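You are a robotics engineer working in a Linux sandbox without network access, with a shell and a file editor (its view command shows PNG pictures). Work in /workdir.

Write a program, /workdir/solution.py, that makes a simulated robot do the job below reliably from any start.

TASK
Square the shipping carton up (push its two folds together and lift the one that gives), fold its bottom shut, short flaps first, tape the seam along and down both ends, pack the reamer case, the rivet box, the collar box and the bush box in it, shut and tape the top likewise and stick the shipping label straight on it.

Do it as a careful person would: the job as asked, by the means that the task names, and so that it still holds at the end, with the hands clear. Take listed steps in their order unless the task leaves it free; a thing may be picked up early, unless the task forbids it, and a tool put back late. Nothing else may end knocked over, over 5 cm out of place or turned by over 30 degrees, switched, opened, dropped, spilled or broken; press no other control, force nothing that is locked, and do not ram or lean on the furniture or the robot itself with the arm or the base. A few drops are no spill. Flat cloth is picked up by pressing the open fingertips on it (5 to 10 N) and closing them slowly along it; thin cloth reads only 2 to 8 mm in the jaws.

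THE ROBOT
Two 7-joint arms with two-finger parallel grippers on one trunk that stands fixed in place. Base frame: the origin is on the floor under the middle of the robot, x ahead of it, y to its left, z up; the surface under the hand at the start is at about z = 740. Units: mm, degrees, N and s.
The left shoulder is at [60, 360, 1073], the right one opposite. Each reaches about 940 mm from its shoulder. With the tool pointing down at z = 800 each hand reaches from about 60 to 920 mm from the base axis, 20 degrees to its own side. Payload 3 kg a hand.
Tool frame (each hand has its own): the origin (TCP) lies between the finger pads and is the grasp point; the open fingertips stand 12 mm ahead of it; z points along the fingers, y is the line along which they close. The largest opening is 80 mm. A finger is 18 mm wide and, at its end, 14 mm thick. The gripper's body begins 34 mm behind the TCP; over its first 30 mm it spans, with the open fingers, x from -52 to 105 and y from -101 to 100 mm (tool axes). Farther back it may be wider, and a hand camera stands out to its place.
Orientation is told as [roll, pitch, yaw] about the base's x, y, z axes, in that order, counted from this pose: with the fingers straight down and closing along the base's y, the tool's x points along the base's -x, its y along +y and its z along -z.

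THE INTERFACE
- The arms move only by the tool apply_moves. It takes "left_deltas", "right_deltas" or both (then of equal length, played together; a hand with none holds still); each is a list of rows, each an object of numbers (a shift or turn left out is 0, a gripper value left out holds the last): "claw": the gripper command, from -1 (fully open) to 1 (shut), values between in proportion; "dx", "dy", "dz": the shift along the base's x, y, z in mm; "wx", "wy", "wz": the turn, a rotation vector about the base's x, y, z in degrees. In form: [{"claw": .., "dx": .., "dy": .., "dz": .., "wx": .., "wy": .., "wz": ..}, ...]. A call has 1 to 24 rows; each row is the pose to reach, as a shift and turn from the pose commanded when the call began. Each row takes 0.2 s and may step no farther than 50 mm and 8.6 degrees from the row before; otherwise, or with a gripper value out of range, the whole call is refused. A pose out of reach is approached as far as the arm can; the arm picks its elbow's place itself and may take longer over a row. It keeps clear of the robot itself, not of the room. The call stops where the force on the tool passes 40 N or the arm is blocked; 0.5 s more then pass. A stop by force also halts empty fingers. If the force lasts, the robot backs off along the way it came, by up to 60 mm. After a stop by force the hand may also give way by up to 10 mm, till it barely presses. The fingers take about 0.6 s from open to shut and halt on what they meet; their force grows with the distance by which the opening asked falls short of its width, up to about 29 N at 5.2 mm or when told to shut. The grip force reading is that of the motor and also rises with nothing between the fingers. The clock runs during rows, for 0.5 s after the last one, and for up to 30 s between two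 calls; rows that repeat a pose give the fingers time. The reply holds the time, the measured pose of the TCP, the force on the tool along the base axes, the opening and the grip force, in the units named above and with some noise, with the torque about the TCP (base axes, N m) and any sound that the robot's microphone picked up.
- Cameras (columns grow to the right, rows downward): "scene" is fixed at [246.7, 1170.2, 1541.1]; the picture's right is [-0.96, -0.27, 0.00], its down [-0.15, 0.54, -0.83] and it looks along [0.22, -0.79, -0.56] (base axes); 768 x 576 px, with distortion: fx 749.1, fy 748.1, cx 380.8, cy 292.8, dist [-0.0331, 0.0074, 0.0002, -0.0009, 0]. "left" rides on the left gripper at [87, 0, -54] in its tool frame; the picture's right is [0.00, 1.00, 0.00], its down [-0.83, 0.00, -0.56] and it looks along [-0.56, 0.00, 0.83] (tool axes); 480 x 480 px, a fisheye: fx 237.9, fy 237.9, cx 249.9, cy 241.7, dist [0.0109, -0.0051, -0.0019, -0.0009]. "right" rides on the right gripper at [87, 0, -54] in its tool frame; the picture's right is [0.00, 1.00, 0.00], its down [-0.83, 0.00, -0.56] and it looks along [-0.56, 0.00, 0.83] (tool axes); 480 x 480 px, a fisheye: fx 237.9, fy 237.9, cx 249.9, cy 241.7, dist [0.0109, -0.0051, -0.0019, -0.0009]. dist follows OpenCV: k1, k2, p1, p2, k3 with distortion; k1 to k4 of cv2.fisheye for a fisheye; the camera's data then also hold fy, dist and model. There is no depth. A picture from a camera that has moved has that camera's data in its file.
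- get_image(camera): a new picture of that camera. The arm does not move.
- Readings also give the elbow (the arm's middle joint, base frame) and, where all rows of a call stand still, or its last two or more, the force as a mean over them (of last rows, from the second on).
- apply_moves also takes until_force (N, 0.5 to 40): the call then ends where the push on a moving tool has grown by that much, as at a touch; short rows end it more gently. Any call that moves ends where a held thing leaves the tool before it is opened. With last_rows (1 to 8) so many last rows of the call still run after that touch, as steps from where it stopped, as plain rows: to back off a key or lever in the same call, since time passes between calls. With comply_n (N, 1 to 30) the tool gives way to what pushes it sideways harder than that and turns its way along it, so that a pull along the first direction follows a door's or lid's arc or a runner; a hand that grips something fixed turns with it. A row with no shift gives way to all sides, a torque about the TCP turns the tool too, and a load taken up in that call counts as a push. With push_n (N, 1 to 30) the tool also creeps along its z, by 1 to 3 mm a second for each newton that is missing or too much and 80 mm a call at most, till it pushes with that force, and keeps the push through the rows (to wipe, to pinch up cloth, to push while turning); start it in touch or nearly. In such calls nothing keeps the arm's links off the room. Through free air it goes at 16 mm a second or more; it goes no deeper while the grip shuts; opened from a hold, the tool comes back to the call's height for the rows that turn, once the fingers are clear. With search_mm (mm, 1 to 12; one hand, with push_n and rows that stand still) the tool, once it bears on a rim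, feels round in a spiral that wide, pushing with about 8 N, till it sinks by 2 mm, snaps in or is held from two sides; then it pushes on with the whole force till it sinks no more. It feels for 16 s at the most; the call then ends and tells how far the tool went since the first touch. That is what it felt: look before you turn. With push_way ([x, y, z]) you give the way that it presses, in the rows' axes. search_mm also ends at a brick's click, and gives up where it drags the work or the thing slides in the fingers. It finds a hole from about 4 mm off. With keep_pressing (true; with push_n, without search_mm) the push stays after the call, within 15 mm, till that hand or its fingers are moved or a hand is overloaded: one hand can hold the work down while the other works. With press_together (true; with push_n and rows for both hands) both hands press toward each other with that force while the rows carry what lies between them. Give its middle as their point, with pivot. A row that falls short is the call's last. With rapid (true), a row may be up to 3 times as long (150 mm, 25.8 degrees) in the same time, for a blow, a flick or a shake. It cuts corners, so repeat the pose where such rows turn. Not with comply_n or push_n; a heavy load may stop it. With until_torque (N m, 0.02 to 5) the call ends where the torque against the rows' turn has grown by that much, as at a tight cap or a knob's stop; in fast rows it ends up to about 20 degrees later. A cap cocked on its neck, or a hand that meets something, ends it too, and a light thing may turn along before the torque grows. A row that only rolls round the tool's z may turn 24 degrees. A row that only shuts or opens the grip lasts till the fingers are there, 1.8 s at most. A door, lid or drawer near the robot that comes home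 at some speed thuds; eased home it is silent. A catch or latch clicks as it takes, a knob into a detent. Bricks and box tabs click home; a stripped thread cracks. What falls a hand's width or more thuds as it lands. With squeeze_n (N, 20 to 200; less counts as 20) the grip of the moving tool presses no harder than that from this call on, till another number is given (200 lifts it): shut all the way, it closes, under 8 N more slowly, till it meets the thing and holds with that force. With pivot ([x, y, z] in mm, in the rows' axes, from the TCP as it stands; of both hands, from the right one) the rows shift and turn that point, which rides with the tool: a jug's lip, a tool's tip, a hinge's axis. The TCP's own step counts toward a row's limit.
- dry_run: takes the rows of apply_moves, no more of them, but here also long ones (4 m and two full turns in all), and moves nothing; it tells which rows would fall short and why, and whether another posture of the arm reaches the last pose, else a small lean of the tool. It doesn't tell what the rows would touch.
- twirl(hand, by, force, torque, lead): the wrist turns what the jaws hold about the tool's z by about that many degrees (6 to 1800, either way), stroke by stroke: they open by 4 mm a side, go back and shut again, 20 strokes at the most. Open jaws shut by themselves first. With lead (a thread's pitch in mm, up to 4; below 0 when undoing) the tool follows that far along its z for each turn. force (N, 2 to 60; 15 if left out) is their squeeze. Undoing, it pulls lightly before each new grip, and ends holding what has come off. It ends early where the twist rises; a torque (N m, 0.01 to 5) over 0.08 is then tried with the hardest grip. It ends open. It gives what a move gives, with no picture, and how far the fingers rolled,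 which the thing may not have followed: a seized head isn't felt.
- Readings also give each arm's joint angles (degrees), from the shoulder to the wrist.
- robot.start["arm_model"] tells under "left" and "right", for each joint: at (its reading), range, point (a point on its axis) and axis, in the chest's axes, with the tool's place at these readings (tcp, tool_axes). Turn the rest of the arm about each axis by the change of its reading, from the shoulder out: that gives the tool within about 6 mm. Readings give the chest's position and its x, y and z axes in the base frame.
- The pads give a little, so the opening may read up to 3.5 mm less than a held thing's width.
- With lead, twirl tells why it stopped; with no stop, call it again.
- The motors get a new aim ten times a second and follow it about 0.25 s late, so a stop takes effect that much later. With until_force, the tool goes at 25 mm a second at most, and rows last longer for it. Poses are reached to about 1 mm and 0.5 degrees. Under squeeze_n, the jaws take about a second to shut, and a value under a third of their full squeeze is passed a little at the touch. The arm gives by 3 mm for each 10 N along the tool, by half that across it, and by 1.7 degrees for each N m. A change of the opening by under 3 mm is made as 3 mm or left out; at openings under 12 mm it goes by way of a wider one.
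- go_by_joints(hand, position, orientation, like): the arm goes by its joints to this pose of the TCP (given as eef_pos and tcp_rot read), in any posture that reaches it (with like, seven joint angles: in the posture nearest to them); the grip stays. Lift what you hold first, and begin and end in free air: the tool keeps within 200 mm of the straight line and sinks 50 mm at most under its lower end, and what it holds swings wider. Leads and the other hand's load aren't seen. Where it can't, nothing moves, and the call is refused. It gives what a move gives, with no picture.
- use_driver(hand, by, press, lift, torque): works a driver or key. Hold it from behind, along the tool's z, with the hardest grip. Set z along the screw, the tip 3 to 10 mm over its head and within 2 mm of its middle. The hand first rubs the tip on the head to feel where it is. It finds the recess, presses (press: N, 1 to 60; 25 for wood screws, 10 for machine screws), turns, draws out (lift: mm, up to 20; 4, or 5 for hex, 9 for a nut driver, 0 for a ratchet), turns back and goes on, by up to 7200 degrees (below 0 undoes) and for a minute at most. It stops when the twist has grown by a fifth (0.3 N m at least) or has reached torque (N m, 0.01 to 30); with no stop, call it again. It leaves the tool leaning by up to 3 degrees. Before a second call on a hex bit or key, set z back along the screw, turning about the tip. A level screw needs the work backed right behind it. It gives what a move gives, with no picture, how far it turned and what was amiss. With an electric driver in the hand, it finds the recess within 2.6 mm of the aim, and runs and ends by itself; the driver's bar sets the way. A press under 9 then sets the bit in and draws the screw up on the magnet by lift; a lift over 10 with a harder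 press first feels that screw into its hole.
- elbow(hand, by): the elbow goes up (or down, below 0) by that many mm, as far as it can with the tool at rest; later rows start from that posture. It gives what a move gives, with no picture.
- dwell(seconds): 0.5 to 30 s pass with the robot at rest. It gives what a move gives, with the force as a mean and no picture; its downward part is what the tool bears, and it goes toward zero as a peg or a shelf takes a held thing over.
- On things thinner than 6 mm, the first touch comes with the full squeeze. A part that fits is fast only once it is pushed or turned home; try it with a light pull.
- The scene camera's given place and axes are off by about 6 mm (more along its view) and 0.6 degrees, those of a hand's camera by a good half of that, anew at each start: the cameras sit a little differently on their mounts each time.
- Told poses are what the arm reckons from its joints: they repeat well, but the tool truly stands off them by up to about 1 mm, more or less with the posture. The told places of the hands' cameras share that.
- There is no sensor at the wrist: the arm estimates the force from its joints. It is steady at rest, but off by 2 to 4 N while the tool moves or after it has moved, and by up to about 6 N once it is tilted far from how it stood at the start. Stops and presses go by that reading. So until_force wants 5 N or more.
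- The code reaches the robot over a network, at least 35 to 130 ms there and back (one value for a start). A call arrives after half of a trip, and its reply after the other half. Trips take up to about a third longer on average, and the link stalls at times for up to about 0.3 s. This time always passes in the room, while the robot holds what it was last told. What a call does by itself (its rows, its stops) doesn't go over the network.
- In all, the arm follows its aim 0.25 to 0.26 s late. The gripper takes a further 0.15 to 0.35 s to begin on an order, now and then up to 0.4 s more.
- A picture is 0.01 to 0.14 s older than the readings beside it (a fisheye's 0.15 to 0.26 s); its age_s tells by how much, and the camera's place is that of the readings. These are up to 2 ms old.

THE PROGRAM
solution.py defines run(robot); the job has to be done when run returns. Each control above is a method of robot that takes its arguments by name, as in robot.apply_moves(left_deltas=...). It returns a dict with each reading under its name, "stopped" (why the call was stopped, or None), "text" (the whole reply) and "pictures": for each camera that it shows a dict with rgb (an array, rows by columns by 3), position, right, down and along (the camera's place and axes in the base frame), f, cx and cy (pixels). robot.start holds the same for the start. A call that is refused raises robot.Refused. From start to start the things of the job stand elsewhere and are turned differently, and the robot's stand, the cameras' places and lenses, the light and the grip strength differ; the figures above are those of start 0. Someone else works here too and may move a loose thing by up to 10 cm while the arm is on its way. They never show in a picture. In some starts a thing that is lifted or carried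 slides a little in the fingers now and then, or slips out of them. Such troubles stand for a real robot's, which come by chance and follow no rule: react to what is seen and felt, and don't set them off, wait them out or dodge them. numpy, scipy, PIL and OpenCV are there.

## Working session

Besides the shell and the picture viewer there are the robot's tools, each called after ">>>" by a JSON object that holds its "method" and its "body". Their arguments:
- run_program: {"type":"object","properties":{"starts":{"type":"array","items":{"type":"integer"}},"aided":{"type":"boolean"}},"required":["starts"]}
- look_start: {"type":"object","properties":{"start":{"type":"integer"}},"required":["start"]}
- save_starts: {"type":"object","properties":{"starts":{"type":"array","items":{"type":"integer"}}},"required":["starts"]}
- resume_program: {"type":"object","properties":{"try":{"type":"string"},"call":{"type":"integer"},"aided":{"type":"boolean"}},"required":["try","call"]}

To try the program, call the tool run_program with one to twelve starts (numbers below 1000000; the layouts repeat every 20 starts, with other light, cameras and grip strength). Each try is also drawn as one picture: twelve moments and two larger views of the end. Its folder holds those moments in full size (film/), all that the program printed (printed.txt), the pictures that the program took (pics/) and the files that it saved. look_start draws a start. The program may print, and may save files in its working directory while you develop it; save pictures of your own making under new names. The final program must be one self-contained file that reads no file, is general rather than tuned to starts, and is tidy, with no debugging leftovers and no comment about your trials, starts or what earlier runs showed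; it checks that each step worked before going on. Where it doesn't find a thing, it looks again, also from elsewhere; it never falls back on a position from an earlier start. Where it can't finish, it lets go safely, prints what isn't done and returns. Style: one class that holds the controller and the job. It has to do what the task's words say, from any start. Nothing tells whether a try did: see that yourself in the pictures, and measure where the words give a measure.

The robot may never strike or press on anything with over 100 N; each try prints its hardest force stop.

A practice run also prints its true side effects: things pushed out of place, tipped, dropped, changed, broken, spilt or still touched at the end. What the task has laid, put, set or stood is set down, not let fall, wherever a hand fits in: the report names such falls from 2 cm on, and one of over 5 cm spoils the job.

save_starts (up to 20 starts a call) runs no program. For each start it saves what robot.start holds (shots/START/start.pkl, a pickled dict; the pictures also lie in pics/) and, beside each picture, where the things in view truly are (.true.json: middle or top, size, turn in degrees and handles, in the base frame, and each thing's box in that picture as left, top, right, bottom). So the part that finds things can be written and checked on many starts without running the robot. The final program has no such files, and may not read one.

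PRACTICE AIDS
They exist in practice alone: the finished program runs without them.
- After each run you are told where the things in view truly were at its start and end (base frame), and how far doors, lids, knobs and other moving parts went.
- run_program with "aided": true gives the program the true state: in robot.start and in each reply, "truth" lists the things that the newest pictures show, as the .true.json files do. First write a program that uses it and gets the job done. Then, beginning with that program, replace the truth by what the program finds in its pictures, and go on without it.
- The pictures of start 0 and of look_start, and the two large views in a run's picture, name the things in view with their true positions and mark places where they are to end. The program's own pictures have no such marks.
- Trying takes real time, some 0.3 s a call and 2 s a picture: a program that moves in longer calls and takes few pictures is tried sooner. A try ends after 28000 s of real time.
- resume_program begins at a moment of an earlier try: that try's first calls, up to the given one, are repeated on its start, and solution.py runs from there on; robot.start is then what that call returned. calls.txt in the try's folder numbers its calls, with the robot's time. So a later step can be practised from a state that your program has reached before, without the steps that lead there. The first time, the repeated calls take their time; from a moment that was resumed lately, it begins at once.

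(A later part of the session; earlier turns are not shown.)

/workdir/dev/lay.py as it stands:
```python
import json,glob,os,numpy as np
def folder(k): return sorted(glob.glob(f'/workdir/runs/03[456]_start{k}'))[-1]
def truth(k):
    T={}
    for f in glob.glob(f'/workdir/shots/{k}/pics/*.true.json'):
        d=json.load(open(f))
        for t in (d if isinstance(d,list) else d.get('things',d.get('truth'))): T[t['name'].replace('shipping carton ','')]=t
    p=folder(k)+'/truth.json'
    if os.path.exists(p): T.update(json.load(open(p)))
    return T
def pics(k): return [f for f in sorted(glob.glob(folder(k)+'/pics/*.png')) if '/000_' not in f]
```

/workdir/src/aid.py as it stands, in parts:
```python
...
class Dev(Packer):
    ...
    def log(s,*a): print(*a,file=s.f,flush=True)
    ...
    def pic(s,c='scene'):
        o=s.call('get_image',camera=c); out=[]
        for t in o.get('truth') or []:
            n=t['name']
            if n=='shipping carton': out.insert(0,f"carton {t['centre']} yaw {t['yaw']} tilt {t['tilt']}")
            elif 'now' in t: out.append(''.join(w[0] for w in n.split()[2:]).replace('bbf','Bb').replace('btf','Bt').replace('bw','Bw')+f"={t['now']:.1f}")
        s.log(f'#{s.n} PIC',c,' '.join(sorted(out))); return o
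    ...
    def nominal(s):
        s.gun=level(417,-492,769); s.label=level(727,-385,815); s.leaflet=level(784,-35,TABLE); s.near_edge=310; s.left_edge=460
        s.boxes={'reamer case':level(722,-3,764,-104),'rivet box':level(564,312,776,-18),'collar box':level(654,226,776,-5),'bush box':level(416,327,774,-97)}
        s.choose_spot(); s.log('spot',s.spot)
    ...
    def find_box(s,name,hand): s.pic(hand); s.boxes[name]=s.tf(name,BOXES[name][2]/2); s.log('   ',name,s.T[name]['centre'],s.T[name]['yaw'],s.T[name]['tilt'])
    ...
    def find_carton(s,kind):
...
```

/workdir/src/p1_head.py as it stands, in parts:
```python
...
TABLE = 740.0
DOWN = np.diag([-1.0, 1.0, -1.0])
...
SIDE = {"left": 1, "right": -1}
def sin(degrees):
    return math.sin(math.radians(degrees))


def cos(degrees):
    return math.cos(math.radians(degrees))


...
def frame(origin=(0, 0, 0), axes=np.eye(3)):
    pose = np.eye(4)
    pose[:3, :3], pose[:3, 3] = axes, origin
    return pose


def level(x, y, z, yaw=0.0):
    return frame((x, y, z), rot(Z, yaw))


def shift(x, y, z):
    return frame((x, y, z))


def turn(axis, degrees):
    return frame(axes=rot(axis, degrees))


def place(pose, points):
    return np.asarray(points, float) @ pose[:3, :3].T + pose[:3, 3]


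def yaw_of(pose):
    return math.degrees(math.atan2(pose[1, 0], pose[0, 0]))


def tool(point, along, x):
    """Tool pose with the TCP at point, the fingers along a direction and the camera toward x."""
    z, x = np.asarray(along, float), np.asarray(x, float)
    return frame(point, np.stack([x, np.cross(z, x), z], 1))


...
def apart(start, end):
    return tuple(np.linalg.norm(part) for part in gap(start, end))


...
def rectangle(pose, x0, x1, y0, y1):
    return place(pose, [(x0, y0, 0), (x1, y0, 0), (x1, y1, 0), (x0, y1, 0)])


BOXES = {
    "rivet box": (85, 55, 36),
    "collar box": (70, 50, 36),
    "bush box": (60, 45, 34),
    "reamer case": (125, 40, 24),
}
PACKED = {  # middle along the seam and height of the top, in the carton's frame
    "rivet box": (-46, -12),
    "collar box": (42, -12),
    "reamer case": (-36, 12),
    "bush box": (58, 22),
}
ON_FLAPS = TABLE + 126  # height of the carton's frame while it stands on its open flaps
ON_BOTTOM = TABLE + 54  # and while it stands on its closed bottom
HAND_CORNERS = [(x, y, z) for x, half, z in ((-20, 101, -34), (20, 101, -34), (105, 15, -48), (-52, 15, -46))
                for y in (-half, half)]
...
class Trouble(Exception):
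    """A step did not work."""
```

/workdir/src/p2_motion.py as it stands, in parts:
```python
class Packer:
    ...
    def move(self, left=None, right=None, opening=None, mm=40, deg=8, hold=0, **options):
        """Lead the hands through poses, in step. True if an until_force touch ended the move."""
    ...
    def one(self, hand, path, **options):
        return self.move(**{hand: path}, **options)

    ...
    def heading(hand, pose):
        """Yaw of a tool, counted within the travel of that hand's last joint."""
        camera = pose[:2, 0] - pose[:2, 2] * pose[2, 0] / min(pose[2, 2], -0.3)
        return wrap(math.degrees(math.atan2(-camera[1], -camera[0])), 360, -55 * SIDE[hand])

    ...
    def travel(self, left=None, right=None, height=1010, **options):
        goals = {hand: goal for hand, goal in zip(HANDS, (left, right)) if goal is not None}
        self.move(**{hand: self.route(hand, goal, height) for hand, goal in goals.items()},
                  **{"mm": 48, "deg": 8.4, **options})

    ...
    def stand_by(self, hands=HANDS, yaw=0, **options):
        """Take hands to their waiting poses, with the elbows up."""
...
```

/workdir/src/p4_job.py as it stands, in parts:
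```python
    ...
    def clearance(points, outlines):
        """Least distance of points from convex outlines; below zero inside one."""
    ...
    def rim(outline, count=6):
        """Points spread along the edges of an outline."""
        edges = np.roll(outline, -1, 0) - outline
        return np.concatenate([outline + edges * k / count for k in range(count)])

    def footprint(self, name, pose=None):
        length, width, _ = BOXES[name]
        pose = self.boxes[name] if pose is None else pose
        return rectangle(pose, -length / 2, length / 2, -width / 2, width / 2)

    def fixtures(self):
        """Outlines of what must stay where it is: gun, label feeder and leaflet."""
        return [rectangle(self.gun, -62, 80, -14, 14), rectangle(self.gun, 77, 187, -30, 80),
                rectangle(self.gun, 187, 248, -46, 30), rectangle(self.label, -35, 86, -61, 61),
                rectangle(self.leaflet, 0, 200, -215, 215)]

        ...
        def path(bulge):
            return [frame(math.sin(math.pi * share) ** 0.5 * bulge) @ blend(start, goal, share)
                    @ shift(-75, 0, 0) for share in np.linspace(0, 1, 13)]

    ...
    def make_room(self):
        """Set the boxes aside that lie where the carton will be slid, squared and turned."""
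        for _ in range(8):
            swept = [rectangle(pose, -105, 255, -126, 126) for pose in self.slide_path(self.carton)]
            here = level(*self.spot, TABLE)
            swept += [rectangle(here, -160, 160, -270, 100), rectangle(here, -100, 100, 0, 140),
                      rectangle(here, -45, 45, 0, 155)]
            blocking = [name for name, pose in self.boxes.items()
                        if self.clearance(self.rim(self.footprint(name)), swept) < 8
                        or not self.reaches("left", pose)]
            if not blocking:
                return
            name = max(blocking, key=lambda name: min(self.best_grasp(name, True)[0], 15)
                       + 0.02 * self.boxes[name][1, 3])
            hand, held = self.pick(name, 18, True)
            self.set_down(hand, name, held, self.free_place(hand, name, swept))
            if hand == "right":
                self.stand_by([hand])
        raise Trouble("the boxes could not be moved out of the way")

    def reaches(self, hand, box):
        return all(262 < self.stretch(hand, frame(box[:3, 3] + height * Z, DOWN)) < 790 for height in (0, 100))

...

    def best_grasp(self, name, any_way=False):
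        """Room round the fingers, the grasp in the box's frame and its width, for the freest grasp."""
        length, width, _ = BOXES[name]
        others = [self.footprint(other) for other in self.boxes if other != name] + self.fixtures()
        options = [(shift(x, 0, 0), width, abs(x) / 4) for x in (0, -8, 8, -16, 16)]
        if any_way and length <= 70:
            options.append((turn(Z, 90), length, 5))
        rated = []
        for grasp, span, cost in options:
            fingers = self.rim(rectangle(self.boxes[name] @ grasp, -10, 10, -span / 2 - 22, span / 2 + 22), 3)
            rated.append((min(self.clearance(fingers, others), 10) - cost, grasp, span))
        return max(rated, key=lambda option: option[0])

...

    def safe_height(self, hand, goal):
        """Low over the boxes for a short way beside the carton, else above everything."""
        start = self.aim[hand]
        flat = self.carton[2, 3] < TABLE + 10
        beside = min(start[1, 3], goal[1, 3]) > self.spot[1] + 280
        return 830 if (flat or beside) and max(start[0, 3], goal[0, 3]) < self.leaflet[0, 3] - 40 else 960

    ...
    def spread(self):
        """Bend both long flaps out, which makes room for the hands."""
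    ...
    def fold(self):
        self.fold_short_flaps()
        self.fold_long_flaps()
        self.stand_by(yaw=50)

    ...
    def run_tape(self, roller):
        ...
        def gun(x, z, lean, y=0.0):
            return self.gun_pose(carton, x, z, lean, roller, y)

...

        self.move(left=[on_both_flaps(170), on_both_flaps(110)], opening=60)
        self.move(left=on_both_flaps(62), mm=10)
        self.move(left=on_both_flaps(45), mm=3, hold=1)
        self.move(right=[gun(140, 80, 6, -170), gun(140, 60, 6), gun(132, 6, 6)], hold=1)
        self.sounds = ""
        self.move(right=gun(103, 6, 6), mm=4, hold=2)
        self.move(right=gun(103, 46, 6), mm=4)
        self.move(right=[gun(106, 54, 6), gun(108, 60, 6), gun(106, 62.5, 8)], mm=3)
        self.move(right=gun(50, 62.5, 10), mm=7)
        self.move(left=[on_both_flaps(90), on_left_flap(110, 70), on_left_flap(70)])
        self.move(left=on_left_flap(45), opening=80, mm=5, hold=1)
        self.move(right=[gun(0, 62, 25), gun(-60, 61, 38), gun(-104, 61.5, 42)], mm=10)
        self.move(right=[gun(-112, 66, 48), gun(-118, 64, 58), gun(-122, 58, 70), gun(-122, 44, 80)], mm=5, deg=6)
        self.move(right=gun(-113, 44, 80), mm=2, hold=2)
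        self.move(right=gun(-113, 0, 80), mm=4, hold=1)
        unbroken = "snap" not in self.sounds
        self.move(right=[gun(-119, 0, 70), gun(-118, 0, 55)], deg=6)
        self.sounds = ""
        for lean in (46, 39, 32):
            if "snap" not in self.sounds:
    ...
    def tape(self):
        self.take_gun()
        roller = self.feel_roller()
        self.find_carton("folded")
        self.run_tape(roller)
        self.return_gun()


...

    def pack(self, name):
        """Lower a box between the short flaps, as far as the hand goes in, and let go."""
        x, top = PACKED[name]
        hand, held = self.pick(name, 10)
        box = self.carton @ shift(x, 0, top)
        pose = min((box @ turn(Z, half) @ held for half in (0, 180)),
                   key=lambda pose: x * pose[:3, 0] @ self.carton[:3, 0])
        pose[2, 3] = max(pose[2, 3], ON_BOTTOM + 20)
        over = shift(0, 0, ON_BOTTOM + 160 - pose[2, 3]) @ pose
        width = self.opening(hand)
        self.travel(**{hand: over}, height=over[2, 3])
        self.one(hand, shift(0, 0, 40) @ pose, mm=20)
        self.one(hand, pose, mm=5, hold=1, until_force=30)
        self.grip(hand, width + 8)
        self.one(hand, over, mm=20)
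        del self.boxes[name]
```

```bash
cd /workdir; ./lg 041 200 | grep -v "PIC left" | grep -v " pick " | sed 's/stopped in row/STOP/; s/the force on the tool changed.*//' | cut -c1-170 | head -120
```

```text
spot [560. 0.2]
#1 t=316.4 stand_by L [480 340 1061] [0 0 -90] F[1 0 0] o60 R [480 -340 1060] [0 0 90] F[0 0 -1] o60 
#2 t=318.5 stand_by L [480 340 1059] [0 0 -90] F[2 0 0] o60 
#3 PIC scene Bt=0.6 Bw=91.3 carton [560.0, 78.0, 792.0] yaw -1.0 tilt 90 ftf=1.1 ltf=0.2 lw=88.7 rtf=0.1
 K [560.5 1. 794. ] -1.0 shear 88.7
#4 t=321.3 spread L [561 57 923] [0 -35 -91] F[1 1 2] o60 R [560 -55 923] [0 -35 89] F[-1 1 -2] o60 
#5 t=326.8 spread L [563 132 862] [0 -35 -91] F[0 1 5] o60 R [558 -129 862] [0 -35 89] F[-1 0 4] o60 
#6 t=328.8 spread L [563 167 944] [0 -35 -91] F[0 0 1] o60 R [557 -165 943] [0 -35 89] F[0 1 -1] o60 
#7 t=331.6 stand_by L [480 341 1060] [0 0 -50] F[1 0 0] o60 R [480 -340 1061] [0 0 50] F[0 0 0] o60 
#8 PIC scene Bt=-48.1 Bw=91.3 carton [560.0, 78.0, 792.0] yaw -1.0 tilt 90 ftf=-48.3 ltf=0.2 lw=88.7 rtf=0.1
 K [560.5 1. 794. ] -1.0 shear 88.7
 rivet box [564.0, 312.0, 758.0] -18.0 0
#15 t=347.3 pack L [515 2 954] [0 0 179] F[1 -1 -1] o55 
#16 t=348.9 pack L [514 2 854] [0 0 179] F[1 0 -2] o55 
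#17 t=351.3 pack L [516 1 820] [0 0 179] F[1 0 10] o55 
#18 t=353.8 pack L [516 1 822] [0 0 179] F[2 1 3] o63 
#19 t=355.8 pack L [515 2 954] [0 0 179] F[1 -1 0] o63 
{'name': 'rivet box', 'centre': [515.0, 2.0, 765.0], 'size': [85.0, 55.0, 36.0], 'yaw': 179.0, 'tilt': 0, 'foot_top_z': [747.0, 783.0]}
#21 PIC scene Bb=90.0 Bt=-48.1 Bw=91.3 carton [560.0, 78.0, 793.0] yaw -1.0 tilt 90 fbf=89.9 ftf=-48.3 lbf=89.7 ltf=0.2 lw=88.7 rtf=0.1
 K [560.5 1. 794. ] -1.0 shear 88.7
 collar box [654.0, 226.0, 758.0] -5.0 0
#29 t=372.4 pack L [602 0 953] [0 0 -1] F[0 0 -2] o50 
#30 t=374.0 pack L [602 1 854] [0 0 -1] F[0 -1 -1] o50 
#31 t=376.4 pack L [603 0 815] [0 0 -1] F[1 1 2] o50 
#32 t=378.0 pack L [602 0 815] [0 0 -1] F[1 0 3] o58 
#33 t=380.0 pack L [602 1 954] [0 0 -1] F[1 0 1] o58 
{'name': 'collar box', 'centre': [602.0, 1.0, 765.0], 'size': [70.0, 50.0, 36.0], 'yaw': -1.0, 'tilt': 0, 'foot_top_z': [747.0, 783.0]}
#35 PIC scene Bb=89.9 Bt=-47.9 Bw=91.3 carton [555.0, 62.0, 792.0] yaw -6.0 tilt 90 fbf=89.9 ftf=-60.8 ltf=0.2 rbf=89.7 rtf=-1.3 rw=88.7
 K [549. -14.5 794. ] -6.000000000000001 shear 88.7
 reamer case [630.0, 403.0, 752.0] 0.0 0
#42 t=396.6 pack L [527 41 954] [0 0 -163] F[-1 0 -2] o40 
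#43 t=398.1 pack L [513 -11 954] [0 0 174] F[1 0 -1] o40 
#44 t=399.7 pack L [514 -11 854] [0 0 174] F[0 0 -1] o40 
#45 t=402.1 pack L [514 -12 819] [0 0 174] F[0 -1 7] o40 
#46 t=404.8 pack L [514 -12 820] [1 0 174] F[1 0 1] o48 
#47 t=406.8 pack L [513 -10 954] [0 0 174] F[1 -1 -1] o48 
{'name': 'reamer case', 'centre': [513.0, -11.0, 795.0], 'size': [125.0, 40.0, 24.0], 'yaw': 174.0, 'tilt': 0, 'foot_top_z': [783.0, 807.0]}
#49 PIC scene Bt=-48.1 Bw=91.3 carton [555.0, 62.0, 792.0] yaw -6.0 tilt 90 fbf=89.9 ftf=-60.8 lbf=89.7 ltf=0.2 lw=88.7 rtf=-1.3 rw=88.7
 K [549. -14.5 794. ] -6.000000000000002 shear 88.7
 bush box [416.0, 327.0, 757.0] -97.0 0
#56 t=421.8 pack L [606 -21 953] [0 0 -6] F[1 0 -2] o45 
#57 t=423.4 pack L [609 -22 868] [0 -2 -6] F[0 0 14] o45 
#58 t=425.8 pack L [607 -21 821] [-1 0 -6] F[-2 1 5] o45 
#59 t=428.1 pack L [606 -21 822] [-1 -1 -6] F[0 0 0] o53 
#60 t=430.1 pack L [606 -20 954] [0 0 -6] F[2 -1 0] o53 
{'name': 'bush box', 'centre': [606.0, -21.0, 800.0], 'size': [60.0, 45.0, 34.0], 'yaw': -6.0, 'tilt': 0, 'foot_top_z': [783.0, 817.0]}
#62 t=433.4 stand_by L [479 341 1060] [0 0 -90] F[1 0 0] o53 R [480 -339 1060] [0 0 90] F[0 0 -1] o60 
#63 PIC scene Bt=-48.1 Bw=91.3 carton [557.0, 62.0, 792.0] yaw -6.0 tilt 90 ftf=-60.7 ltf=0.2 lw=88.7 rtf=-1.3
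 K [550.5 -14.5 794. ] -6.000000000000003 shear 88.7
#64 t=436.9 fold_short_flaps L [377 2 915] [0 -30 -96] F[1 0 2] o80 R [724 -31 916] [0 -30 84] F[0 0 -1] o80 
#65 t=442.4 fold_short_flaps L [437 -4 850] [0 -30 -96] F[-4 2 8] o80 R [664 -25 851] [0 -30 84] F[3 -1 7] o80 
#66 t=444.1 fold_short_flaps L [437 -4 850] [0 -30 -96] F[-4 2 8] o80 R [664 -25 851] [0 -30 84] F[3 -1 7] o80 
#67 t=445.9 fold_short_flaps L [423 -2 956] [0 -30 -96] F[1 1 0] o80 R [677 -25 956] [0 -30 84] F[0 0 0] o80 
#68 t=448.4 fold_long_flaps L [568 153 890] [0 -55 -96] F[0 0 2] o80 
#69 t=450.2 fold_long_flaps L [565 131 871] [0 -55 -96] F[0 1 2] o80 R [547 -48 912] [0 -10 84] F[-1 1 1] o80 
#70 t=452.4 fold_long_flaps R [548 -49 854] [0 -10 84] F[-3 -5 11] o80 
#71 t=455.9 fold_long_flaps L [555 26 879] [0 -55 -96] F[-2 5 6] o80 
#72 t=459.3 fold_long_flaps R [534 -160 870] [0 -55 84] F[1 0 -1] o80 
#73 t=460.8 fold_long_flaps L [554 20 861] [0 -55 -96] F[0 1 7] o80 
#74 t=464.6 fold_long_flaps R [547 -49 861] [0 -55 84] F[1 -1 5] o80 
#75 t=469.2 fold_long_flaps L [554 20 860] [0 -55 -96] F[0 1 7] o80 R [547 -49 861] [0 -55 84] F[1 -1 4] o80 
#76 t=471.0 fold_long_flaps L [562 91 930] [0 -55 -96] F[0 0 2] o80 R [539 -120 931] [0 -55 84] F[0 2 -1] o80 
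#77 t=474.2 stand_by L [480 340 1060] [0 0 -50] F[0 -1 0] o80 R [480 -340 1060] [0 0 50] F[0 1 -1] o80 
#78 PIC scene Bt=49.1 Bw=91.3 carton [557.0, 62.0, 792.0] yaw -6.0 tilt 90 ftf=42.3 ltf=87.5 lw=88.7 rtf=87.9
#79 t=477.3 take_gun R [505 -492 960] [0 0 0] F[1 1 0] o56 
#80 PIC right Bt=49.1 Bw=91.3 carton [557.0, 62.0, 792.0] yaw -6.0 tilt 90 ftf=42.3 ltf=87.5 lw=88.7
#81 t=478.8 take_gun R [470 -492 814] [0 0 0] F[-1 2 1] o56 
#82 t=481.4 take_gun R [471 -492 769] [0 0 0] F[0 1 -1] o56 
#83 t=483.9 take_gun R [471 -492 769] [0 0 0] F[0 1 0] o22 
#84 t=486.6 take_gun R [471 -492 999] [0 1 0] F[0 0 -3] o22 
#85 t=491.2 feel_roller R [562 -190 948] [91 80 1] F[1 0 -6] o22 
#86 t=494.7 feel_roller R [562 -190 937] [91 80 1] F[1 1 -4] o22 STOP 14 (right hand): 
#87 t=495.8 feel_roller L [480 340 1060] [0 0 -50] F[1 0 0] o80 R [562 -190 937] [91 80 1] F[1 1 -4] o22 
#88 t=497.5 feel_roller R [561 -190 1136] [89 80 0] F[2 0 -6] o22 
#89 PIC scene Bt=49.1 Bw=91.3 carton [557.0, 62.0, 792.0] yaw -6.0 tilt 90 ftf=42.3 ltf=87.5 lw=88.7 rtf=87.9 rw=88.7
 K [550.5 -14.5 794. ] -6.0000000000000036 shear 88.7
#90 t=500.8 run_tape L [502 -11 919] [0 -30 -56] F[1 0 1] o60 
#91 t=502.4 run_tape L [502 -12 876] [0 -30 -55] F[0 -2 10] o61 
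#92 t=504.9 run_tape L [502 -11 860] [0 -30 -56] F[-1 1 12] o61 
#93 t=507.9 run_tape R [695 -30 986] [87 84 -9] F[0 1 -4] o22 
#94 t=510.5 run_tape R [669 -28 987] [87 82 -9] F[6 0 -6] o23 heard: rip
#95 t=513.1 run_tape R [668 -28 1027] [87 82 -9] F[6 0 -5] o23 heard: rip, rip
#96 t=515.5 run_tape R [663 -26 1042] [88 82 -8] F[2 1 -5] o22 
#97 t=518.0 run_tape R [601 -19 1043] [89 80 -7] F[2 1 -2] o22 heard: rip
#98 t=520.6 run_tape L [556 44 878] [0 -50 -96] F[1 1 2] o60 heard: rip
#99 t=522.5 run_tape L [557 44 859] [0 -50 -96] F[-2 1 19] o80 
#100 t=527.9 run_tape R [376 3 1018] [90 50 -6] F[1 0 -1] o22 heard: rip, rip
#101 t=529.0 run_tape R [349 7 1015] [90 48 -6] F[2 0 0] o22 
#102 t=534.5 run_tape R [268 15 942] [90 19 -6] F[1 0 -6] o22 heard: snap
#103 t=536.9 run_tape R [254 17 903] [90 10 -6] F[1 1 -5] o22 
#104 t=538.9 run_tape R [260 16 903] [90 11 -6] F[-8 2 -5] o23 
#105 t=541.9 run_tape R [260 16 859] [90 11 -6] F[-5 1 -3] o23 
#106 t=543.9 run_tape R [303 12 927] [90 35 -6] F[0 0 -6] o22 
#107 t=545.3 run_tape R [326 10 946] [90 44 -6] F[1 0 -6] o22 
#108 t=546.5 run_tape R [344 7 958] [90 51 -6] F[-2 0 -5] o22 
#109 t=547.7 run_tape R [364 6 968] [90 58 -6] F[-5 1 -1] o23 
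#110 t=550.1 run_tape R [354 6 1065] [90 65 -6] F[1 -1 -5] o22 
#111 t=552.7 run_tape L [567 148 979] [0 -50 -96] F[1 0 1] o80 R [503 -241 1079] [89 85 -7] F[1 1 -6] o22 
#112 t=554.0 return_gun R [497 -291 1064] [48 67 -34] F[1 1 -2] o0 STOP 4 (right hand): the held thing left the tool; the commanded pose is now the measured one
TROUBLE STOP 4 (right hand): the held thing left the tool; the commanded pose is now the measured one 
#113 PIC scene Bt=90.1 Bw=91.3 carton [568.0, 71.0, 792.0] yaw -12.0 tilt 90 fbf=90.0 ftf=90.3 lbf=89.7 ltf=90.0 lw=88.7 rbf=89.7 rtf=90.0 rw=88.7
#115 PIC right Bt=90.1 Bw=91.3 carton [568.0, 71.0, 792.0] yaw -12.0 tilt 90 fbf=90.0 ftf=90.3 ltf=90.0 lw=88.7 rtf=90.0 rw=88.7
```

View /workdir/runs/041_start16/film.png

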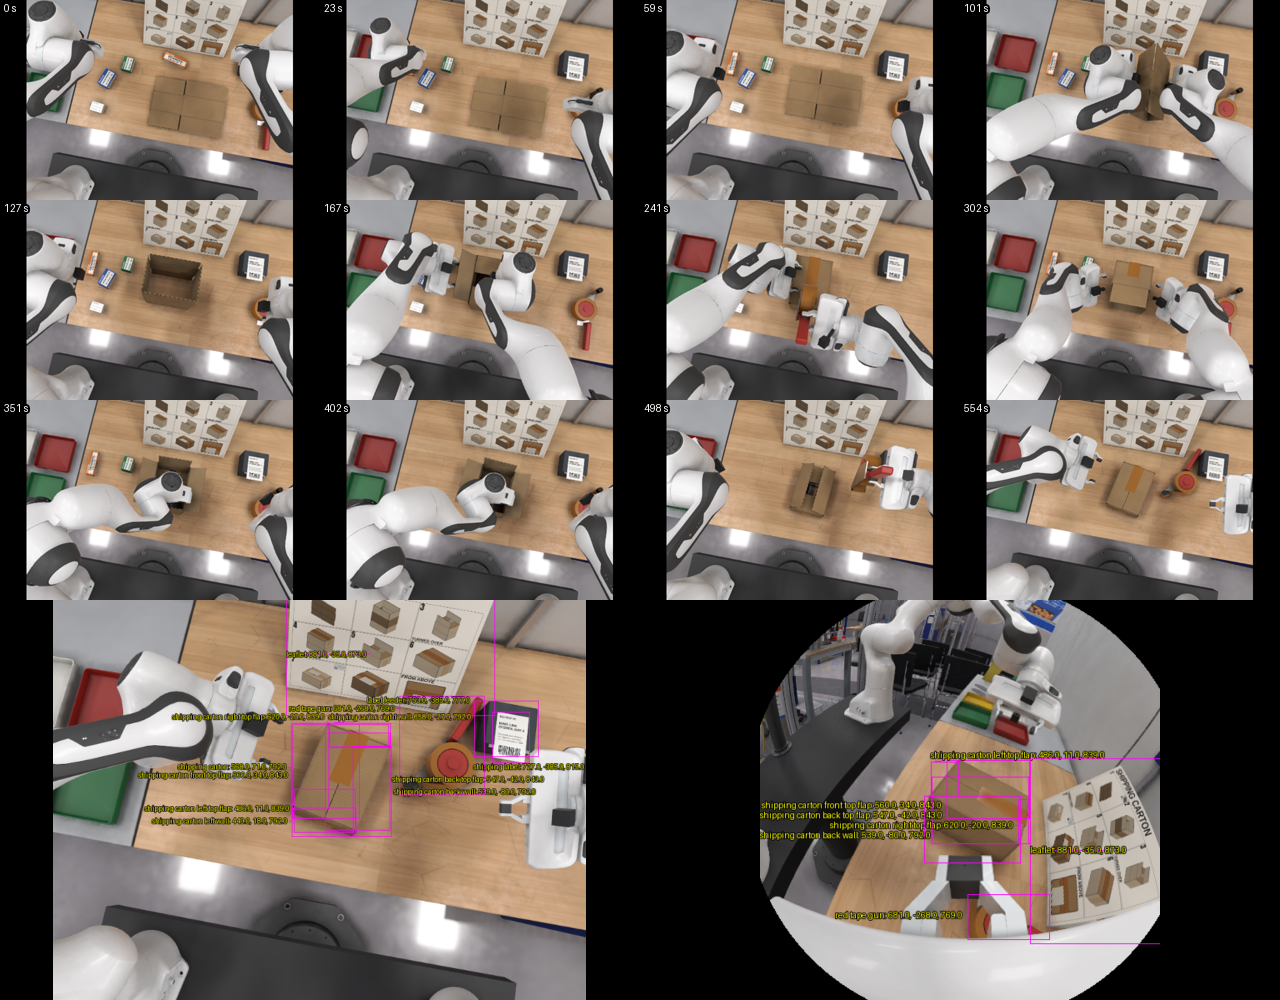

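```bash
cd /workdir; python3 - <<'EOF'
import sys; sys.path.insert(0,'dev')
from lay import *
import cv2
p=pics(16); print([x.split('/')[-1] for x in p])
a=cv2.imread(p[7]); b=cv2.imread('runs/039_start16/pics/146_scene.png')[0:200,320:630]
cv2.imwrite('/tmp/m.png',np.hstack([cv2.resize(a,(640,640),interpolation=cv2.INTER_CUBIC),cv2.resize(b,(992,640),interpolation=cv2.INTER_CUBIC)])[::1,:1500])
EOF
```

```text
['002_left.png', '003_right.png', '006_left.png', '007_right.png', '009_left.png', '010_right.png', '013_right.png', '015_right.png', '017_right.png', '022_left.png', '024_left.png', '026_left.png', '029_left.png']
```

View /tmp/m.png

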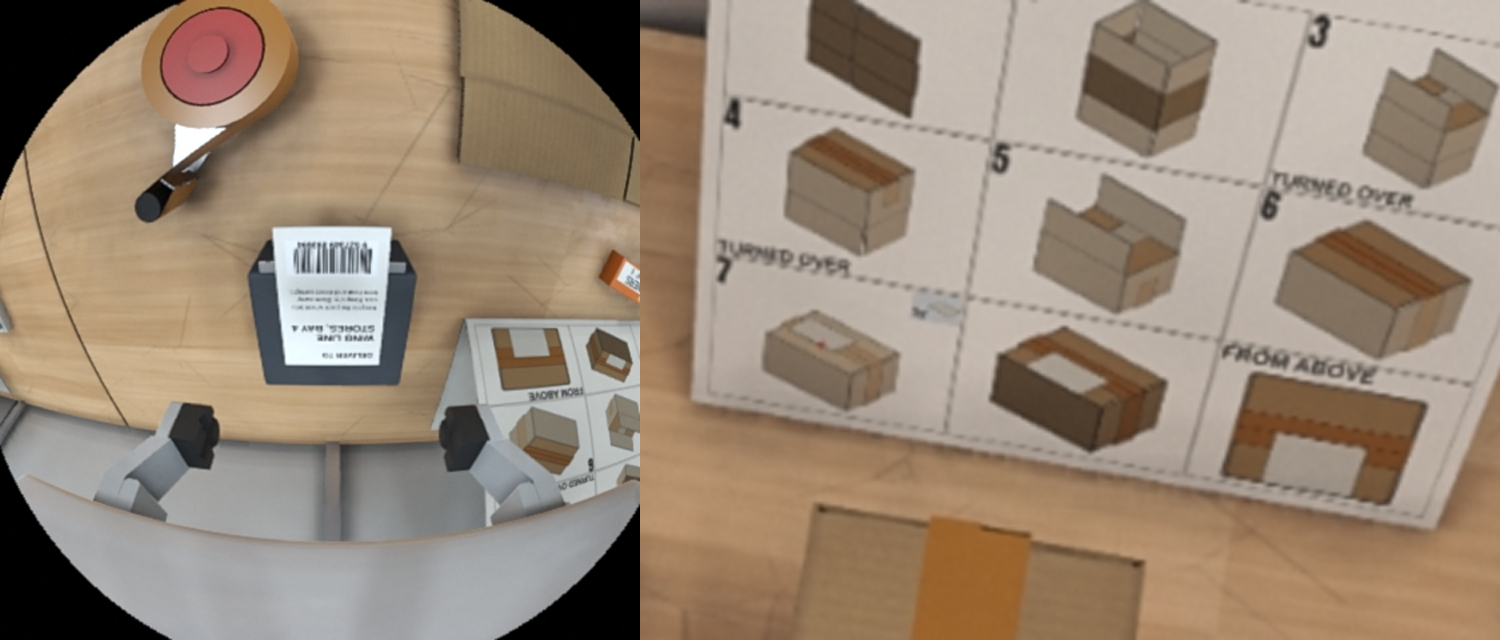

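```bash
cd /workdir; cat > dev/chk3.py <<'EOF'
import sys; sys.path.insert(0,'/workdir/dev')
from lay import *
exec(''.join(open(f'/workdir/src/{f}').read() for f in('p1_head.py','p2_motion.py','p4_job.py')))
for k in range(20):
    T=truth(k); g=T.get('red tape gun'); lb=T.get('shipping label'); fd=T.get('label feeder')
    if not (g and lb): print(k,'missing'); continue
    G=level(*g['handles'][0],g['yaw']); L=level(*lb['centre'],lb['yaw']+90)
    rel=np.linalg.inv(L)@G
    a=np.linspace(0,2*np.pi,24)
    pts=place(rel,np.concatenate([np.c_[131+54*np.cos(a),25+54*np.sin(a),0*a],np.c_[236+11*np.cos(a),-34+11*np.sin(a),0*a],np.c_[np.linspace(185,236,6),np.linspace(-10,-34,6),np.zeros(6)]]))
    out=[]
    for p in (40,48,55):
      row=[]
      for y in(-22,0,22):
        P=tool((-50,y,0),(cos(p),0,-sin(p)),-Y)
        B=place(P,[(x,yy,z) for x in(-20,0,20) for yy in np.linspace(-101,101,41) for z in np.linspace(-34,-110,12)]); B=B[B[:,2]<-14]
        row.append('%3.0f'%(np.linalg.norm(B[:,None,:2]-pts[None,:,:2],axis=2).min() if len(B) else 99))
      out.append(' '.join(row))
    f=np.linalg.inv(L)@level(*fd['centre'],fd['yaw']+90) if fd else np.eye(4)
    print(k,'roll at',place(rel,(131,25,0))[:2].round(),'feeder',f[:2,3].round(),'%.0f'%yaw_of(f),' | '.join(out))
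EOF
python3 dev/chk3.py
```

```text
0 roll at [-201.   19.] feeder [26.  0.] 0   0   1   0 |   1   2   1 |   4   2   1
1 roll at [-204.   10.] feeder [25.  1.] 0   1   2   2 |   3   2   2 |   3   3   2
2 roll at [-175.  -85.] feeder [26.  0.] -0   0  11  33 |   0  12  33 |   2  14  34
3 roll at [-179.  -82.] feeder [26.  0.] 0   1   8  30 |   1   9  31 |   2  12  32
4 missing
5 roll at [-205.  -83.] feeder [26. -0.] -0   2  12  33 |   3  18  39 |   8  25  42
6 roll at [-179.  -82.] feeder [26.  0.] 0   1   8  30 |   1   9  31 |   2  12  32
7 missing
8 roll at [-181. -133.] feeder [25. -0.] -0  37  59  81 |  38  60  82 |  41  62  83
9 roll at [-273.   -4.] feeder [26.  0.] -0  31  31  31 |  49  49  49 |  60  60  59
10 roll at [-161. -123.] feeder [26.  1.] -0  27  49  71 |  27  49  71 |  27  49  71
11 roll at [-228.  -92.] feeder [26. -1.] -0  10  29  48 |  22  38  56 |  31  46  62
12 missing
13 roll at [-210. -110.] feeder [26.  0.] 0  19  39  60 |  25  45  66 |  31  49  69
14 roll at [-142. -159.] feeder [27. -0.] -0  63  85 107 |  63  85 107 |  63  85 107
15 roll at [-179.  -82.] feeder [26.  0.] 0   1   8  30 |   1   9  31 |   2  12  32
16 roll at [-179.  -82.] feeder [26.  0.] 0   1   8  30 |   1   9  31 |   2  12  32
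17 roll at [-246.    7.] feeder [26. -1.] -0   1   5   4 |   3  21  21 |   5  26  32
18 roll at [-213.   67.] feeder [26. -1.] 0   0   2   4 |   0   2   6 |   1  10   8
19 roll at [-213.  -57.] feeder [26. -0.] -0   3   5  10 |   3   6  19 |   3  10  25
```

```bash
cd /workdir/src; python3 - <<'EOF'
s=open('p4_job.py').read()
old=s[s.index('    def best_grasp('):s.index('    def safe_height(')]
new='''    def finger_room(self, name, across, offset):
        """Room round the fingers that grasp a box across one of its sizes, offset from its middle."""
        others = [self.footprint(other) for other in self.boxes if other != name] + self.fixtures()
        reach = BOXES[name][across] / 2 + 22
        grasp = self.boxes[name] @ turn(Z, 90 * (1 - across))
        return self.clearance(self.rim(rectangle(grasp, offset - 10, offset + 10, -reach, reach), 3), others)

    def off_leaflet(self, pose):
        """Room between the hand and the leaning leaflet."""
        x, y, z = place(np.linalg.inv(self.leaflet) @ pose, HAND_CORNERS).T
        return np.where(np.abs(y) < 225, 0.59 * z - 0.81 * x, np.inf).min()

    def best_grasp(self, hand, name, depth, grips):
        """Cost, tool pose, lean off the leaflet and width of the best grasp on a box.

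        A grip names the size that the jaws span and how far toward the camera they take it.
        """
        options = []
        for across, offset in grips:
            for way in (-1, 1):
                room = self.finger_room(name, across, way * offset)
                for lean in (0, -5, 5, -10, 10):
                    pose = (self.boxes[name] @ turn(Z, 90 * (1 - across))
                            @ tool((way * offset, 0, 12 - depth + abs(lean) / 4), -Z, way * X))
                    cost = (30 * max(0, 8 - room) + 30 * max(0, 12 - self.off_leaflet(pose @ turn(X, lean)))
                            + abs(self.heading(hand, pose) + 40 * SIDE[hand]) / 4
                            + 2 * abs(lean) + 3 * abs(offset) + 50 * (1 - across))
                    options.append((cost, pose, lean, BOXES[name][across]))
        return min(options, key=lambda option: option[0])

    @staticmethod
    def any_grip(name):
        return [(1, offset) for offset in (0, -8, 8, -16, 16)] + [(0, 0)] * (BOXES[name][0] <= 70)

    def pick(self, name, depth, grips):
        """Grasp a box and lift it. Returns the hand and the tool's pose in the frame of the box's top."""
        for _ in range(4):
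            hand = "left" if self.reaches("left", self.boxes[name]) else "right"
            if hand == "right":
                self.travel(left=frame((430, 640, 1120), DOWN))
            for _ in range(4):
                _, pose, _, span = self.best_grasp(hand, name, depth, grips)
                self.travel(**{hand: shift(0, 0, 90) @ pose}, height=self.safe_height(hand, pose),
                            opening=min(80, span + 16), hold=1)
                before = self.boxes[name]
                self.find_box(name, hand)
                if apart(before, self.boxes[name])[0] < 15:
                    break
            _, pose, lean, span = self.best_grasp(hand, name, depth, grips)
            self.travel(**{hand: shift(0, 0, depth + 8) @ pose @ turn(X, lean)}, height=850,
                        opening=min(80, span + 16), mm=25)
            if not self.one(hand, pose @ turn(X, lean), mm=5, hold=1, until_force=10):
                if abs(self.grip(hand, 0, 3) - span) < 5:
                    self.one(hand, shift(0, 0, 45) @ pose, mm=15, until_force=30)
                    if self.opening(hand) > span - 5:
                        return hand, np.linalg.inv(self.boxes[name]) @ pose
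            self.grip(hand, 80)
            self.one(hand, shift(0, 0, 110) @ pose, hold=1)
            self.find_box(name, hand)
        raise Trouble(f"the {name} could not be picked up")

'''
s=s.replace(old,new)
s=s.replace('''            name = max(blocking, key=lambda name: min(self.best_grasp(name, True)[0], 15)
                       + 0.02 * self.boxes[name][1, 3])
            hand, held = self.pick(name, 18, True)
''','''            name = min(blocking, key=lambda name: self.best_grasp("left", name, 18, self.any_grip(name))[0]
                       - 0.2 * self.boxes[name][1, 3])
            hand, held = self.pick(name, 18, self.any_grip(name))
''')
s=s[:s.index('    def pack(self')]+'''    def pack(self, name):
        """Lower a box into the carton, the hand's body between the short flaps or over the long ones."""
        grip, point, camera = PACKED[name]
        hand, _ = self.pick(name, 9, [grip])
        pose = self.carton @ tool(point, -Z, camera)
        over = shift(0, 0, ON_BOTTOM + 165 - pose[2, 3]) @ pose
        width = self.opening(hand)
        self.travel(**{hand: over}, height=over[2, 3])
        self.one(hand, shift(0, 0, -55) @ over, mm=20)
        self.one(hand, pose, mm=5, hold=1, until_force=12)
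        self.grip(hand, width + 8)
        self.one(hand, over, mm=20)
        del self.boxes[name]
'''
s=s.replace('''        self.move(right=[gun(106, 54, 6), gun(108, 60, 6), gun(106, 62.5, 8)], mm=3)
        self.move(right=gun(50, 62.5, 10), mm=7)''','''        self.move(right=[gun(106, 54, 6), gun(108, 60, 6), gun(106, 61.5, 8)], mm=3)
        self.move(right=gun(50, 61, 10), mm=7)''')
s=s.replace("[gun(0, 62, 25), gun(-60, 61, 38), gun(-104, 61.5, 42)]","[gun(0, 58.5, 25), gun(-60, 56.5, 38), gun(-104, 56, 42)]")
open('p4_job.py','w').write(s)
s=open('p1_head.py').read()
old=s[s.index('PACKED ='):s.index('ON_FLAPS =')]
s=s.replace(old,'''PACKED = {  # grip on the box, and place of the TCP and side of the camera in the carton's frame
    "rivet box": ((1, 0), (0, -27, 5), Y),
    "bush box": ((0, 14), (0, 27, 5), -Y),
    "reamer case": ((1, 0), (8, -18, 30), -X),
    "collar box": ((1, 10), (0, 28, 29), -Y),
}
''')
s=s.replace("ON_BOTTOM = TABLE + 54","ON_BOTTOM = TABLE + 53")
open('p1_head.py','w').write(s)
EOF
cat > t.py <<'EOF'
@dev
def run(s):
    s.nominal(); s.boxes['reamer case']=level(630,403,764); s.carton=level(560,0,ON_BOTTOM)
    s.stand_by(yaw=90); s.find_carton('open'); s.spread(); s.stand_by(yaw=50)
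    for n in PACKED:
        s.find_carton('spread'); s.pack(n); s.pic('left'); s.log(s.T[n])
    s.stand_by(yaw=90); s.find_carton('spread'); s.fold(); s.pic(); s.tape(); s.pic()
EOF
./mk
```

```text
(no output)
```

>>> {"method": "resume_program", "body": {"try": "039_start16", "call": 135, "aided": true}}

```text
start 16: the program ran to its end; ended at 505 s after 94 calls; force stops 1, the hardest at 47 N; side effects: stores carton back top is still touched; stores carton front top is still touched; tape gun is still touched; picture: runs/042_start16/film.png
truly, at the start (base frame, mm): shipping carton middle [502.0, -30.0, 742.0], turned -90.0 degrees; reamer case middle [722.0, -3.0, 752.0], turned -104.0 degrees; shipping carton inside top [457.0, -30.0, 818.0], turned -90.0 degrees; rivet box middle [564.0, 312.0, 758.0], turned -18.0 degrees; collar box middle [654.0, 226.0, 758.0], turned -5.0 degrees; bush box middle [416.0, 327.0, 757.0], turned -97.0 degrees; shipping label middle [727.0, -385.0, 815.0], turned -90.0 degrees; shipping carton back top flap middle [591.0, -180.0, 751.0], turned to 0.0 degrees (shut 90.0, open 0.0); label feeder middle [753.0, -385.0, 777.0], turned -90.0 degrees; shipping carton back wall middle [502.0, -180.0, 751.0], turned to 178.0 degrees (shut 90.0, open 0.0); red tray middle [647.0, 600.0, 757.0], turned -90.0 degrees; red tape gun middle [511.0, -475.0, 769.0], turned 0.0 degrees; green tray middle [442.0, 603.0, 757.0], turned -90.0 degrees; shipping carton back bottom flap middle [413.0, -180.0, 751.0], turned to 0.0 degrees (shut 90.0, open 0.0); shipping carton front top flap middle [591.0, -30.0, 742.0], turned to 0.0 degrees (shut 90.0, open 0.0); leaflet middle [881.0, -35.0, 873.0], turned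 -90.0 degrees
truly, at the end (base frame, mm): shipping carton middle [560.0, 60.0, 792.0], turned -3.0 degrees; reamer case middle [564.0, -40.0, 791.0], turned -2.0 degrees; collar box middle [552.0, -4.0, 812.0], turned -93.0 degrees; red tape gun middle [585.0, -189.0, 1100.0], turned 2.0 degrees; shipping carton left top flap middle [488.0, -12.0, 841.0], turned to 87.0 degrees (shut 90.0, open 0.0); shipping carton back top flap middle [556.0, -63.0, 866.0], turned to 52.1 degrees (shut 90.0, open 0.0); shipping carton front top flap middle [559.0, 38.0, 874.0], turned to 36.3 degrees (shut 90.0, open 0.0); shipping carton left wall middle [450.0, -11.0, 792.0], turned to 88.7 degrees (shut 90.0, open 0.0); shipping carton right top flap middle [626.0, -21.0, 840.0], turned to 88.0 degrees (shut 90.0, open 0.0); shipping carton back wall middle [554.0, -93.0, 792.0], turned to 91.3 degrees (shut 90.0, open 0.0); shipping carton left bottom flap middle [489.0, -12.0, 745.0], turned to 89.7 degrees (shut 90.0, open 0.0); shipping carton right bottom flap middle [626.0, -21.0, 745.0], turned to 89.7 degrees (shut 90.0, open 0.0); leaflet middle [881.0, -35.0, 873.0], turned -90.0 degrees
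truly, parts that move: shipping carton back top flap turns from 90 (shut) to 0 (open) degrees: 0 at the start, -89.3 to 86.3 on the way, 52.1 at the end; shipping carton back wall turns from 90 (shut) to 0 (open) degrees: 178 at the start, 91.3 to 178 on the way, 91.3 at the end; shipping carton back bottom flap turns from 90 (shut) to 0 (open) degrees: 0 at the start, 0 to 90.1 on the way, 90 at the end; shipping carton front top flap turns from 90 (shut) to 0 (open) degrees: 0 at the start, -107.7 to 82 on the way, 36.3 at the end; shipping carton front bottom flap turns from 90 (shut) to 0 (open) degrees: 90.2 at the start, 90 to 90.2 on the way, 90 at the end; shipping carton right top flap turns from 90 (shut) to 0 (open) degrees: 0.1 at the start, -0.1 to 98.4 on the way, 88 at the end; shipping carton left top flap turns from 90 (shut) to 0 (open) degrees: 0.2 at the start, -0 to 101.5 on the way, 87 at the end; shipping carton right wall turns from 90 (shut) to 0 (open) degrees: 88.7 at the start, 88.7 to 88.7 on the way, 88.7 at the end
```

```bash
cd /workdir; ./lg 042 300 | grep -v "PIC left" | grep -v " pick " | sed 's/stopped in row/STOP/; s/the force on the tool changed.*//' | cut -c1-170 | sed -n 9,50p;  ./lg 042 250 | tail -6; ls runs/042_start16/pics/*left.png
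```

```text
#7 t=331.4 stand_by L [480 341 1060] [0 0 -50] F[2 -1 0] o60 R [480 -340 1060] [0 0 50] F[0 0 0] o60 
#8 PIC scene Bt=-49.0 Bw=91.3 carton [560.0, 78.0, 792.0] yaw -1.0 tilt 90 ftf=-49.2 ltf=0.2 lw=88.7 rtf=0.1
 K [560.5 1. 793. ] -1.0 shear 88.7
 rivet box [564.0, 312.0, 758.0] -18.0 0
#15 t=345.3 pack L [560 -26 958] [0 0 -91] F[2 0 -3] o55 
#16 t=346.5 pack L [560 -26 903] [0 0 -91] F[1 0 -3] o55 
#17 t=351.5 pack L [560 -26 798] [0 0 -91] F[1 0 -1] o55 
#18 t=353.1 pack L [560 -26 798] [0 0 -91] F[0 0 0] o63 
#19 t=355.3 pack L [560 -26 958] [0 0 -91] F[1 -1 0] o63 
{'name': 'rivet box', 'centre': [560.0, -27.0, 762.0], 'size': [85.0, 55.0, 36.0], 'yaw': -91.0, 'tilt': 0, 'foot_top_z': [743.0, 780.0]}
#21 PIC scene Bb=90.0 Bt=-49.0 Bw=91.3 carton [561.0, 75.0, 792.0] yaw -1.0 tilt 90 ftf=-49.0 lbf=89.8 ltf=-0.0 lw=88.7 rbf=89.9 rtf=0.1 rw=88.7
 K [561. -1.5 793. ] -1.0 shear 88.7
 bush box [416.0, 327.0, 757.0] -97.0 0
#28 t=371.1 pack L [562 26 958] [0 0 89] F[0 0 -2] o60 
#29 t=372.3 pack L [562 26 903] [0 0 89] F[0 0 -3] o60 
#30 t=377.3 pack L [562 25 800] [0 0 89] F[0 -1 3] o60 
#31 t=379.3 pack L [562 24 801] [0 -1 89] F[0 0 1] o68 
#32 t=381.5 pack L [562 26 958] [0 0 89] F[1 -1 0] o68 
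{'name': 'bush box', 'centre': [561.0, 40.0, 762.0], 'size': [60.0, 45.0, 34.0], 'yaw': 0.0, 'tilt': 3, 'foot_top_z': [744.0, 781.0]}
#34 PIC scene Bt=-49.0 Bw=91.3 carton [561.0, 76.0, 792.0] yaw -1.0 tilt 90 fbf=90.1 ftf=-49.0 lbf=89.8 ltf=-0.0 lw=88.7 rtf=-0.0 rw=88.7
 K [561. -1. 793.] -1.0 shear 88.7
 reamer case [630.0, 403.0, 752.0] 0.0 0
#41 t=397.5 pack L [569 -19 958] [0 0 -1] F[0 0 0] o40 
#42 t=398.7 pack L [569 -19 903] [0 0 -1] F[1 0 -1] o40 
#43 t=402.7 pack L [569 -19 825] [-1 0 -1] F[0 0 2] o40 
#44 t=404.1 pack L [569 -20 824] [-1 0 -1] F[0 -1 4] o48 
#45 t=406.1 pack L [568 -19 958] [0 0 -1] F[1 1 0] o48 
{'name': 'reamer case', 'centre': [569.0, -20.0, 792.0], 'size': [125.0, 40.0, 24.0], 'yaw': -1.0, 'tilt': 0, 'foot_top_z': [780.0, 804.0]}
#47 PIC scene Bb=90.0 Bt=-49.0 Bw=91.3 carton [561.0, 76.0, 792.0] yaw -1.0 tilt 90 fbf=90.1 ftf=-49.0 ltf=-0.0 lw=88.7 rbf=89.8 rtf=-0.0 rw=88.7
 K [561. -1. 793.] -1.0 shear 88.7
 collar box [654.0, 226.0, 758.0] -5.0 0
#54 t=420.6 pack L [561 27 958] [0 0 89] F[0 -1 0] o50 
#55 t=421.8 pack L [562 27 903] [0 0 89] F[1 -1 -1] o50 
#56 t=424.3 pack L [562 23 874] [-1 0 89] F[0 -1 1] o50 STOP 9 (left hand): 
#57 t=425.7 pack L [562 24 872] [-1 0 89] F[2 0 0] o58 
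#58 t=427.3 pack L [562 28 957] [0 0 89] F[2 -1 0] o58 
{'name': 'collar box', 'centre': [556.0, 0.0, 817.0], 'size': [70.0, 50.0, 36.0], 'yaw': -97.0, 'tilt': 122, 'foot_top_z': [777.0, 857.0]}
#60 t=432.8 stand_by L [480 341 1059] [0 0 -90] F[0 -1 1] o58 R [480 -340 1060] [0 0 90] F[0 0 -1] o60 
#61 t=433.6 stand_by L [480 341 1059] [0 0 -90] F[1 0 0] o58 R [480 -340 1060] [0 0 90] F[0 0 -1] o60 
#62 t=435.8 stand_by L [480 340 1060] [0 0 -90] F[0 -1 1] o58 
#63 PIC scene Bb=90.0 Bt=-48.8 Bw=91.3 carton [558.0, 62.0, 792.0] yaw -4.0 tilt 90 ftf=-60.2 ltf=-0.0 lw=88.7 rtf=-0.1
 K [555. -15. 793.] -4.0 shear 88.7
#90 t=503.0 run_tape L [507 -14 919] [0 -30 -54] F[0 1 1] o60 
#91 t=504.5 run_tape L [508 -14 908] [2 -30 -58] F[-2 0 8] o59 stopped in row 5 (left hand): the force on the tool passed its limit at 47 N (the readings are from after the stop); the commanded pose is now the measured one stops so far: 1, the hardes
TROUBLE stopped in row 5 (left hand): the force on the tool passed its limit at 47 N (the readings are from after the stop); the commanded pose is now the measured one 
#92 PIC scene Bt=51.7 Bw=91.3 carton [560.0, 60.0, 792.0] yaw -3.0 tilt 90 fbf=90.0 ftf=35.8 lbf=89.7 ltf=87.0 lw=88.7 rtf=88.0
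#93 PIC left Bt=51.7 Bw=91.3 carton [560.0, 60.0, 792.0] yaw -3.0 tilt 90 ftf=35.8 lbf=89.7 ltf=87.0 lw=88.7 rbf=89.7 rtf=88.0 rw=88.7
#94 PIC right Bt=52.0 Bw=91.3 carton [560.0, 60.0, 792.0] yaw -3.0 tilt 90 ftf=36.1 lbf=89.7 ltf=87.0 lw=88.7 rbf=89.7 rtf=88.0
runs/042_start16/pics/179_left.png
runs/042_start16/pics/190_left.png
runs/042_start16/pics/193_left.png
runs/042_start16/pics/204_left.png
runs/042_start16/pics/207_left.png
runs/042_start16/pics/218_left.png
runs/042_start16/pics/221_left.png
runs/042_start16/pics/231_left.png
runs/042_start16/pics/267_left.png
```

```bash
cd /workdir/src; python3 - <<'EOF'
s=open('p4_job.py').read()
s=s.replace('''        grip, point, camera = PACKED[name]
        hand, _ = self.pick(name, 9, [grip])
        pose = self.carton @ tool(point, -Z, camera)
''','''        grip, point, camera, pitch = PACKED[name]
        hand, _ = self.pick(name, 9, [grip])
        pose = self.carton @ tool(point, -Z, camera) @ turn(Y, pitch)
''')
open('p4_job.py','w').write(s)
s=open('p1_head.py').read()
old=s[s.index('PACKED ='):s.index('ON_FLAPS =')]
s=s.replace(old,'''PACKED = {  # grip on the box; place of the TCP, side of the camera and pitch in the carton's frame
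    "bush box": ((0, 14), (0, 13, 1), -Y, 7),
    "collar box": ((0, 14), (0, -13, 1), Y, 7),
    "reamer case": ((1, 0), (8, -27, 31), -X, 0),
    "rivet box": ((1, -6), (8, 27, 36), -X, 0),
}
''')
open('p1_head.py','w').write(s)
EOF
./mk; python3 -c "
exec(open('p1_head.py').read()); print((tool((0,0,0),-Z,Y)@turn(Y,7))[:3,0])"
```

```text
[0.         0.99254615 0.12186934]
```

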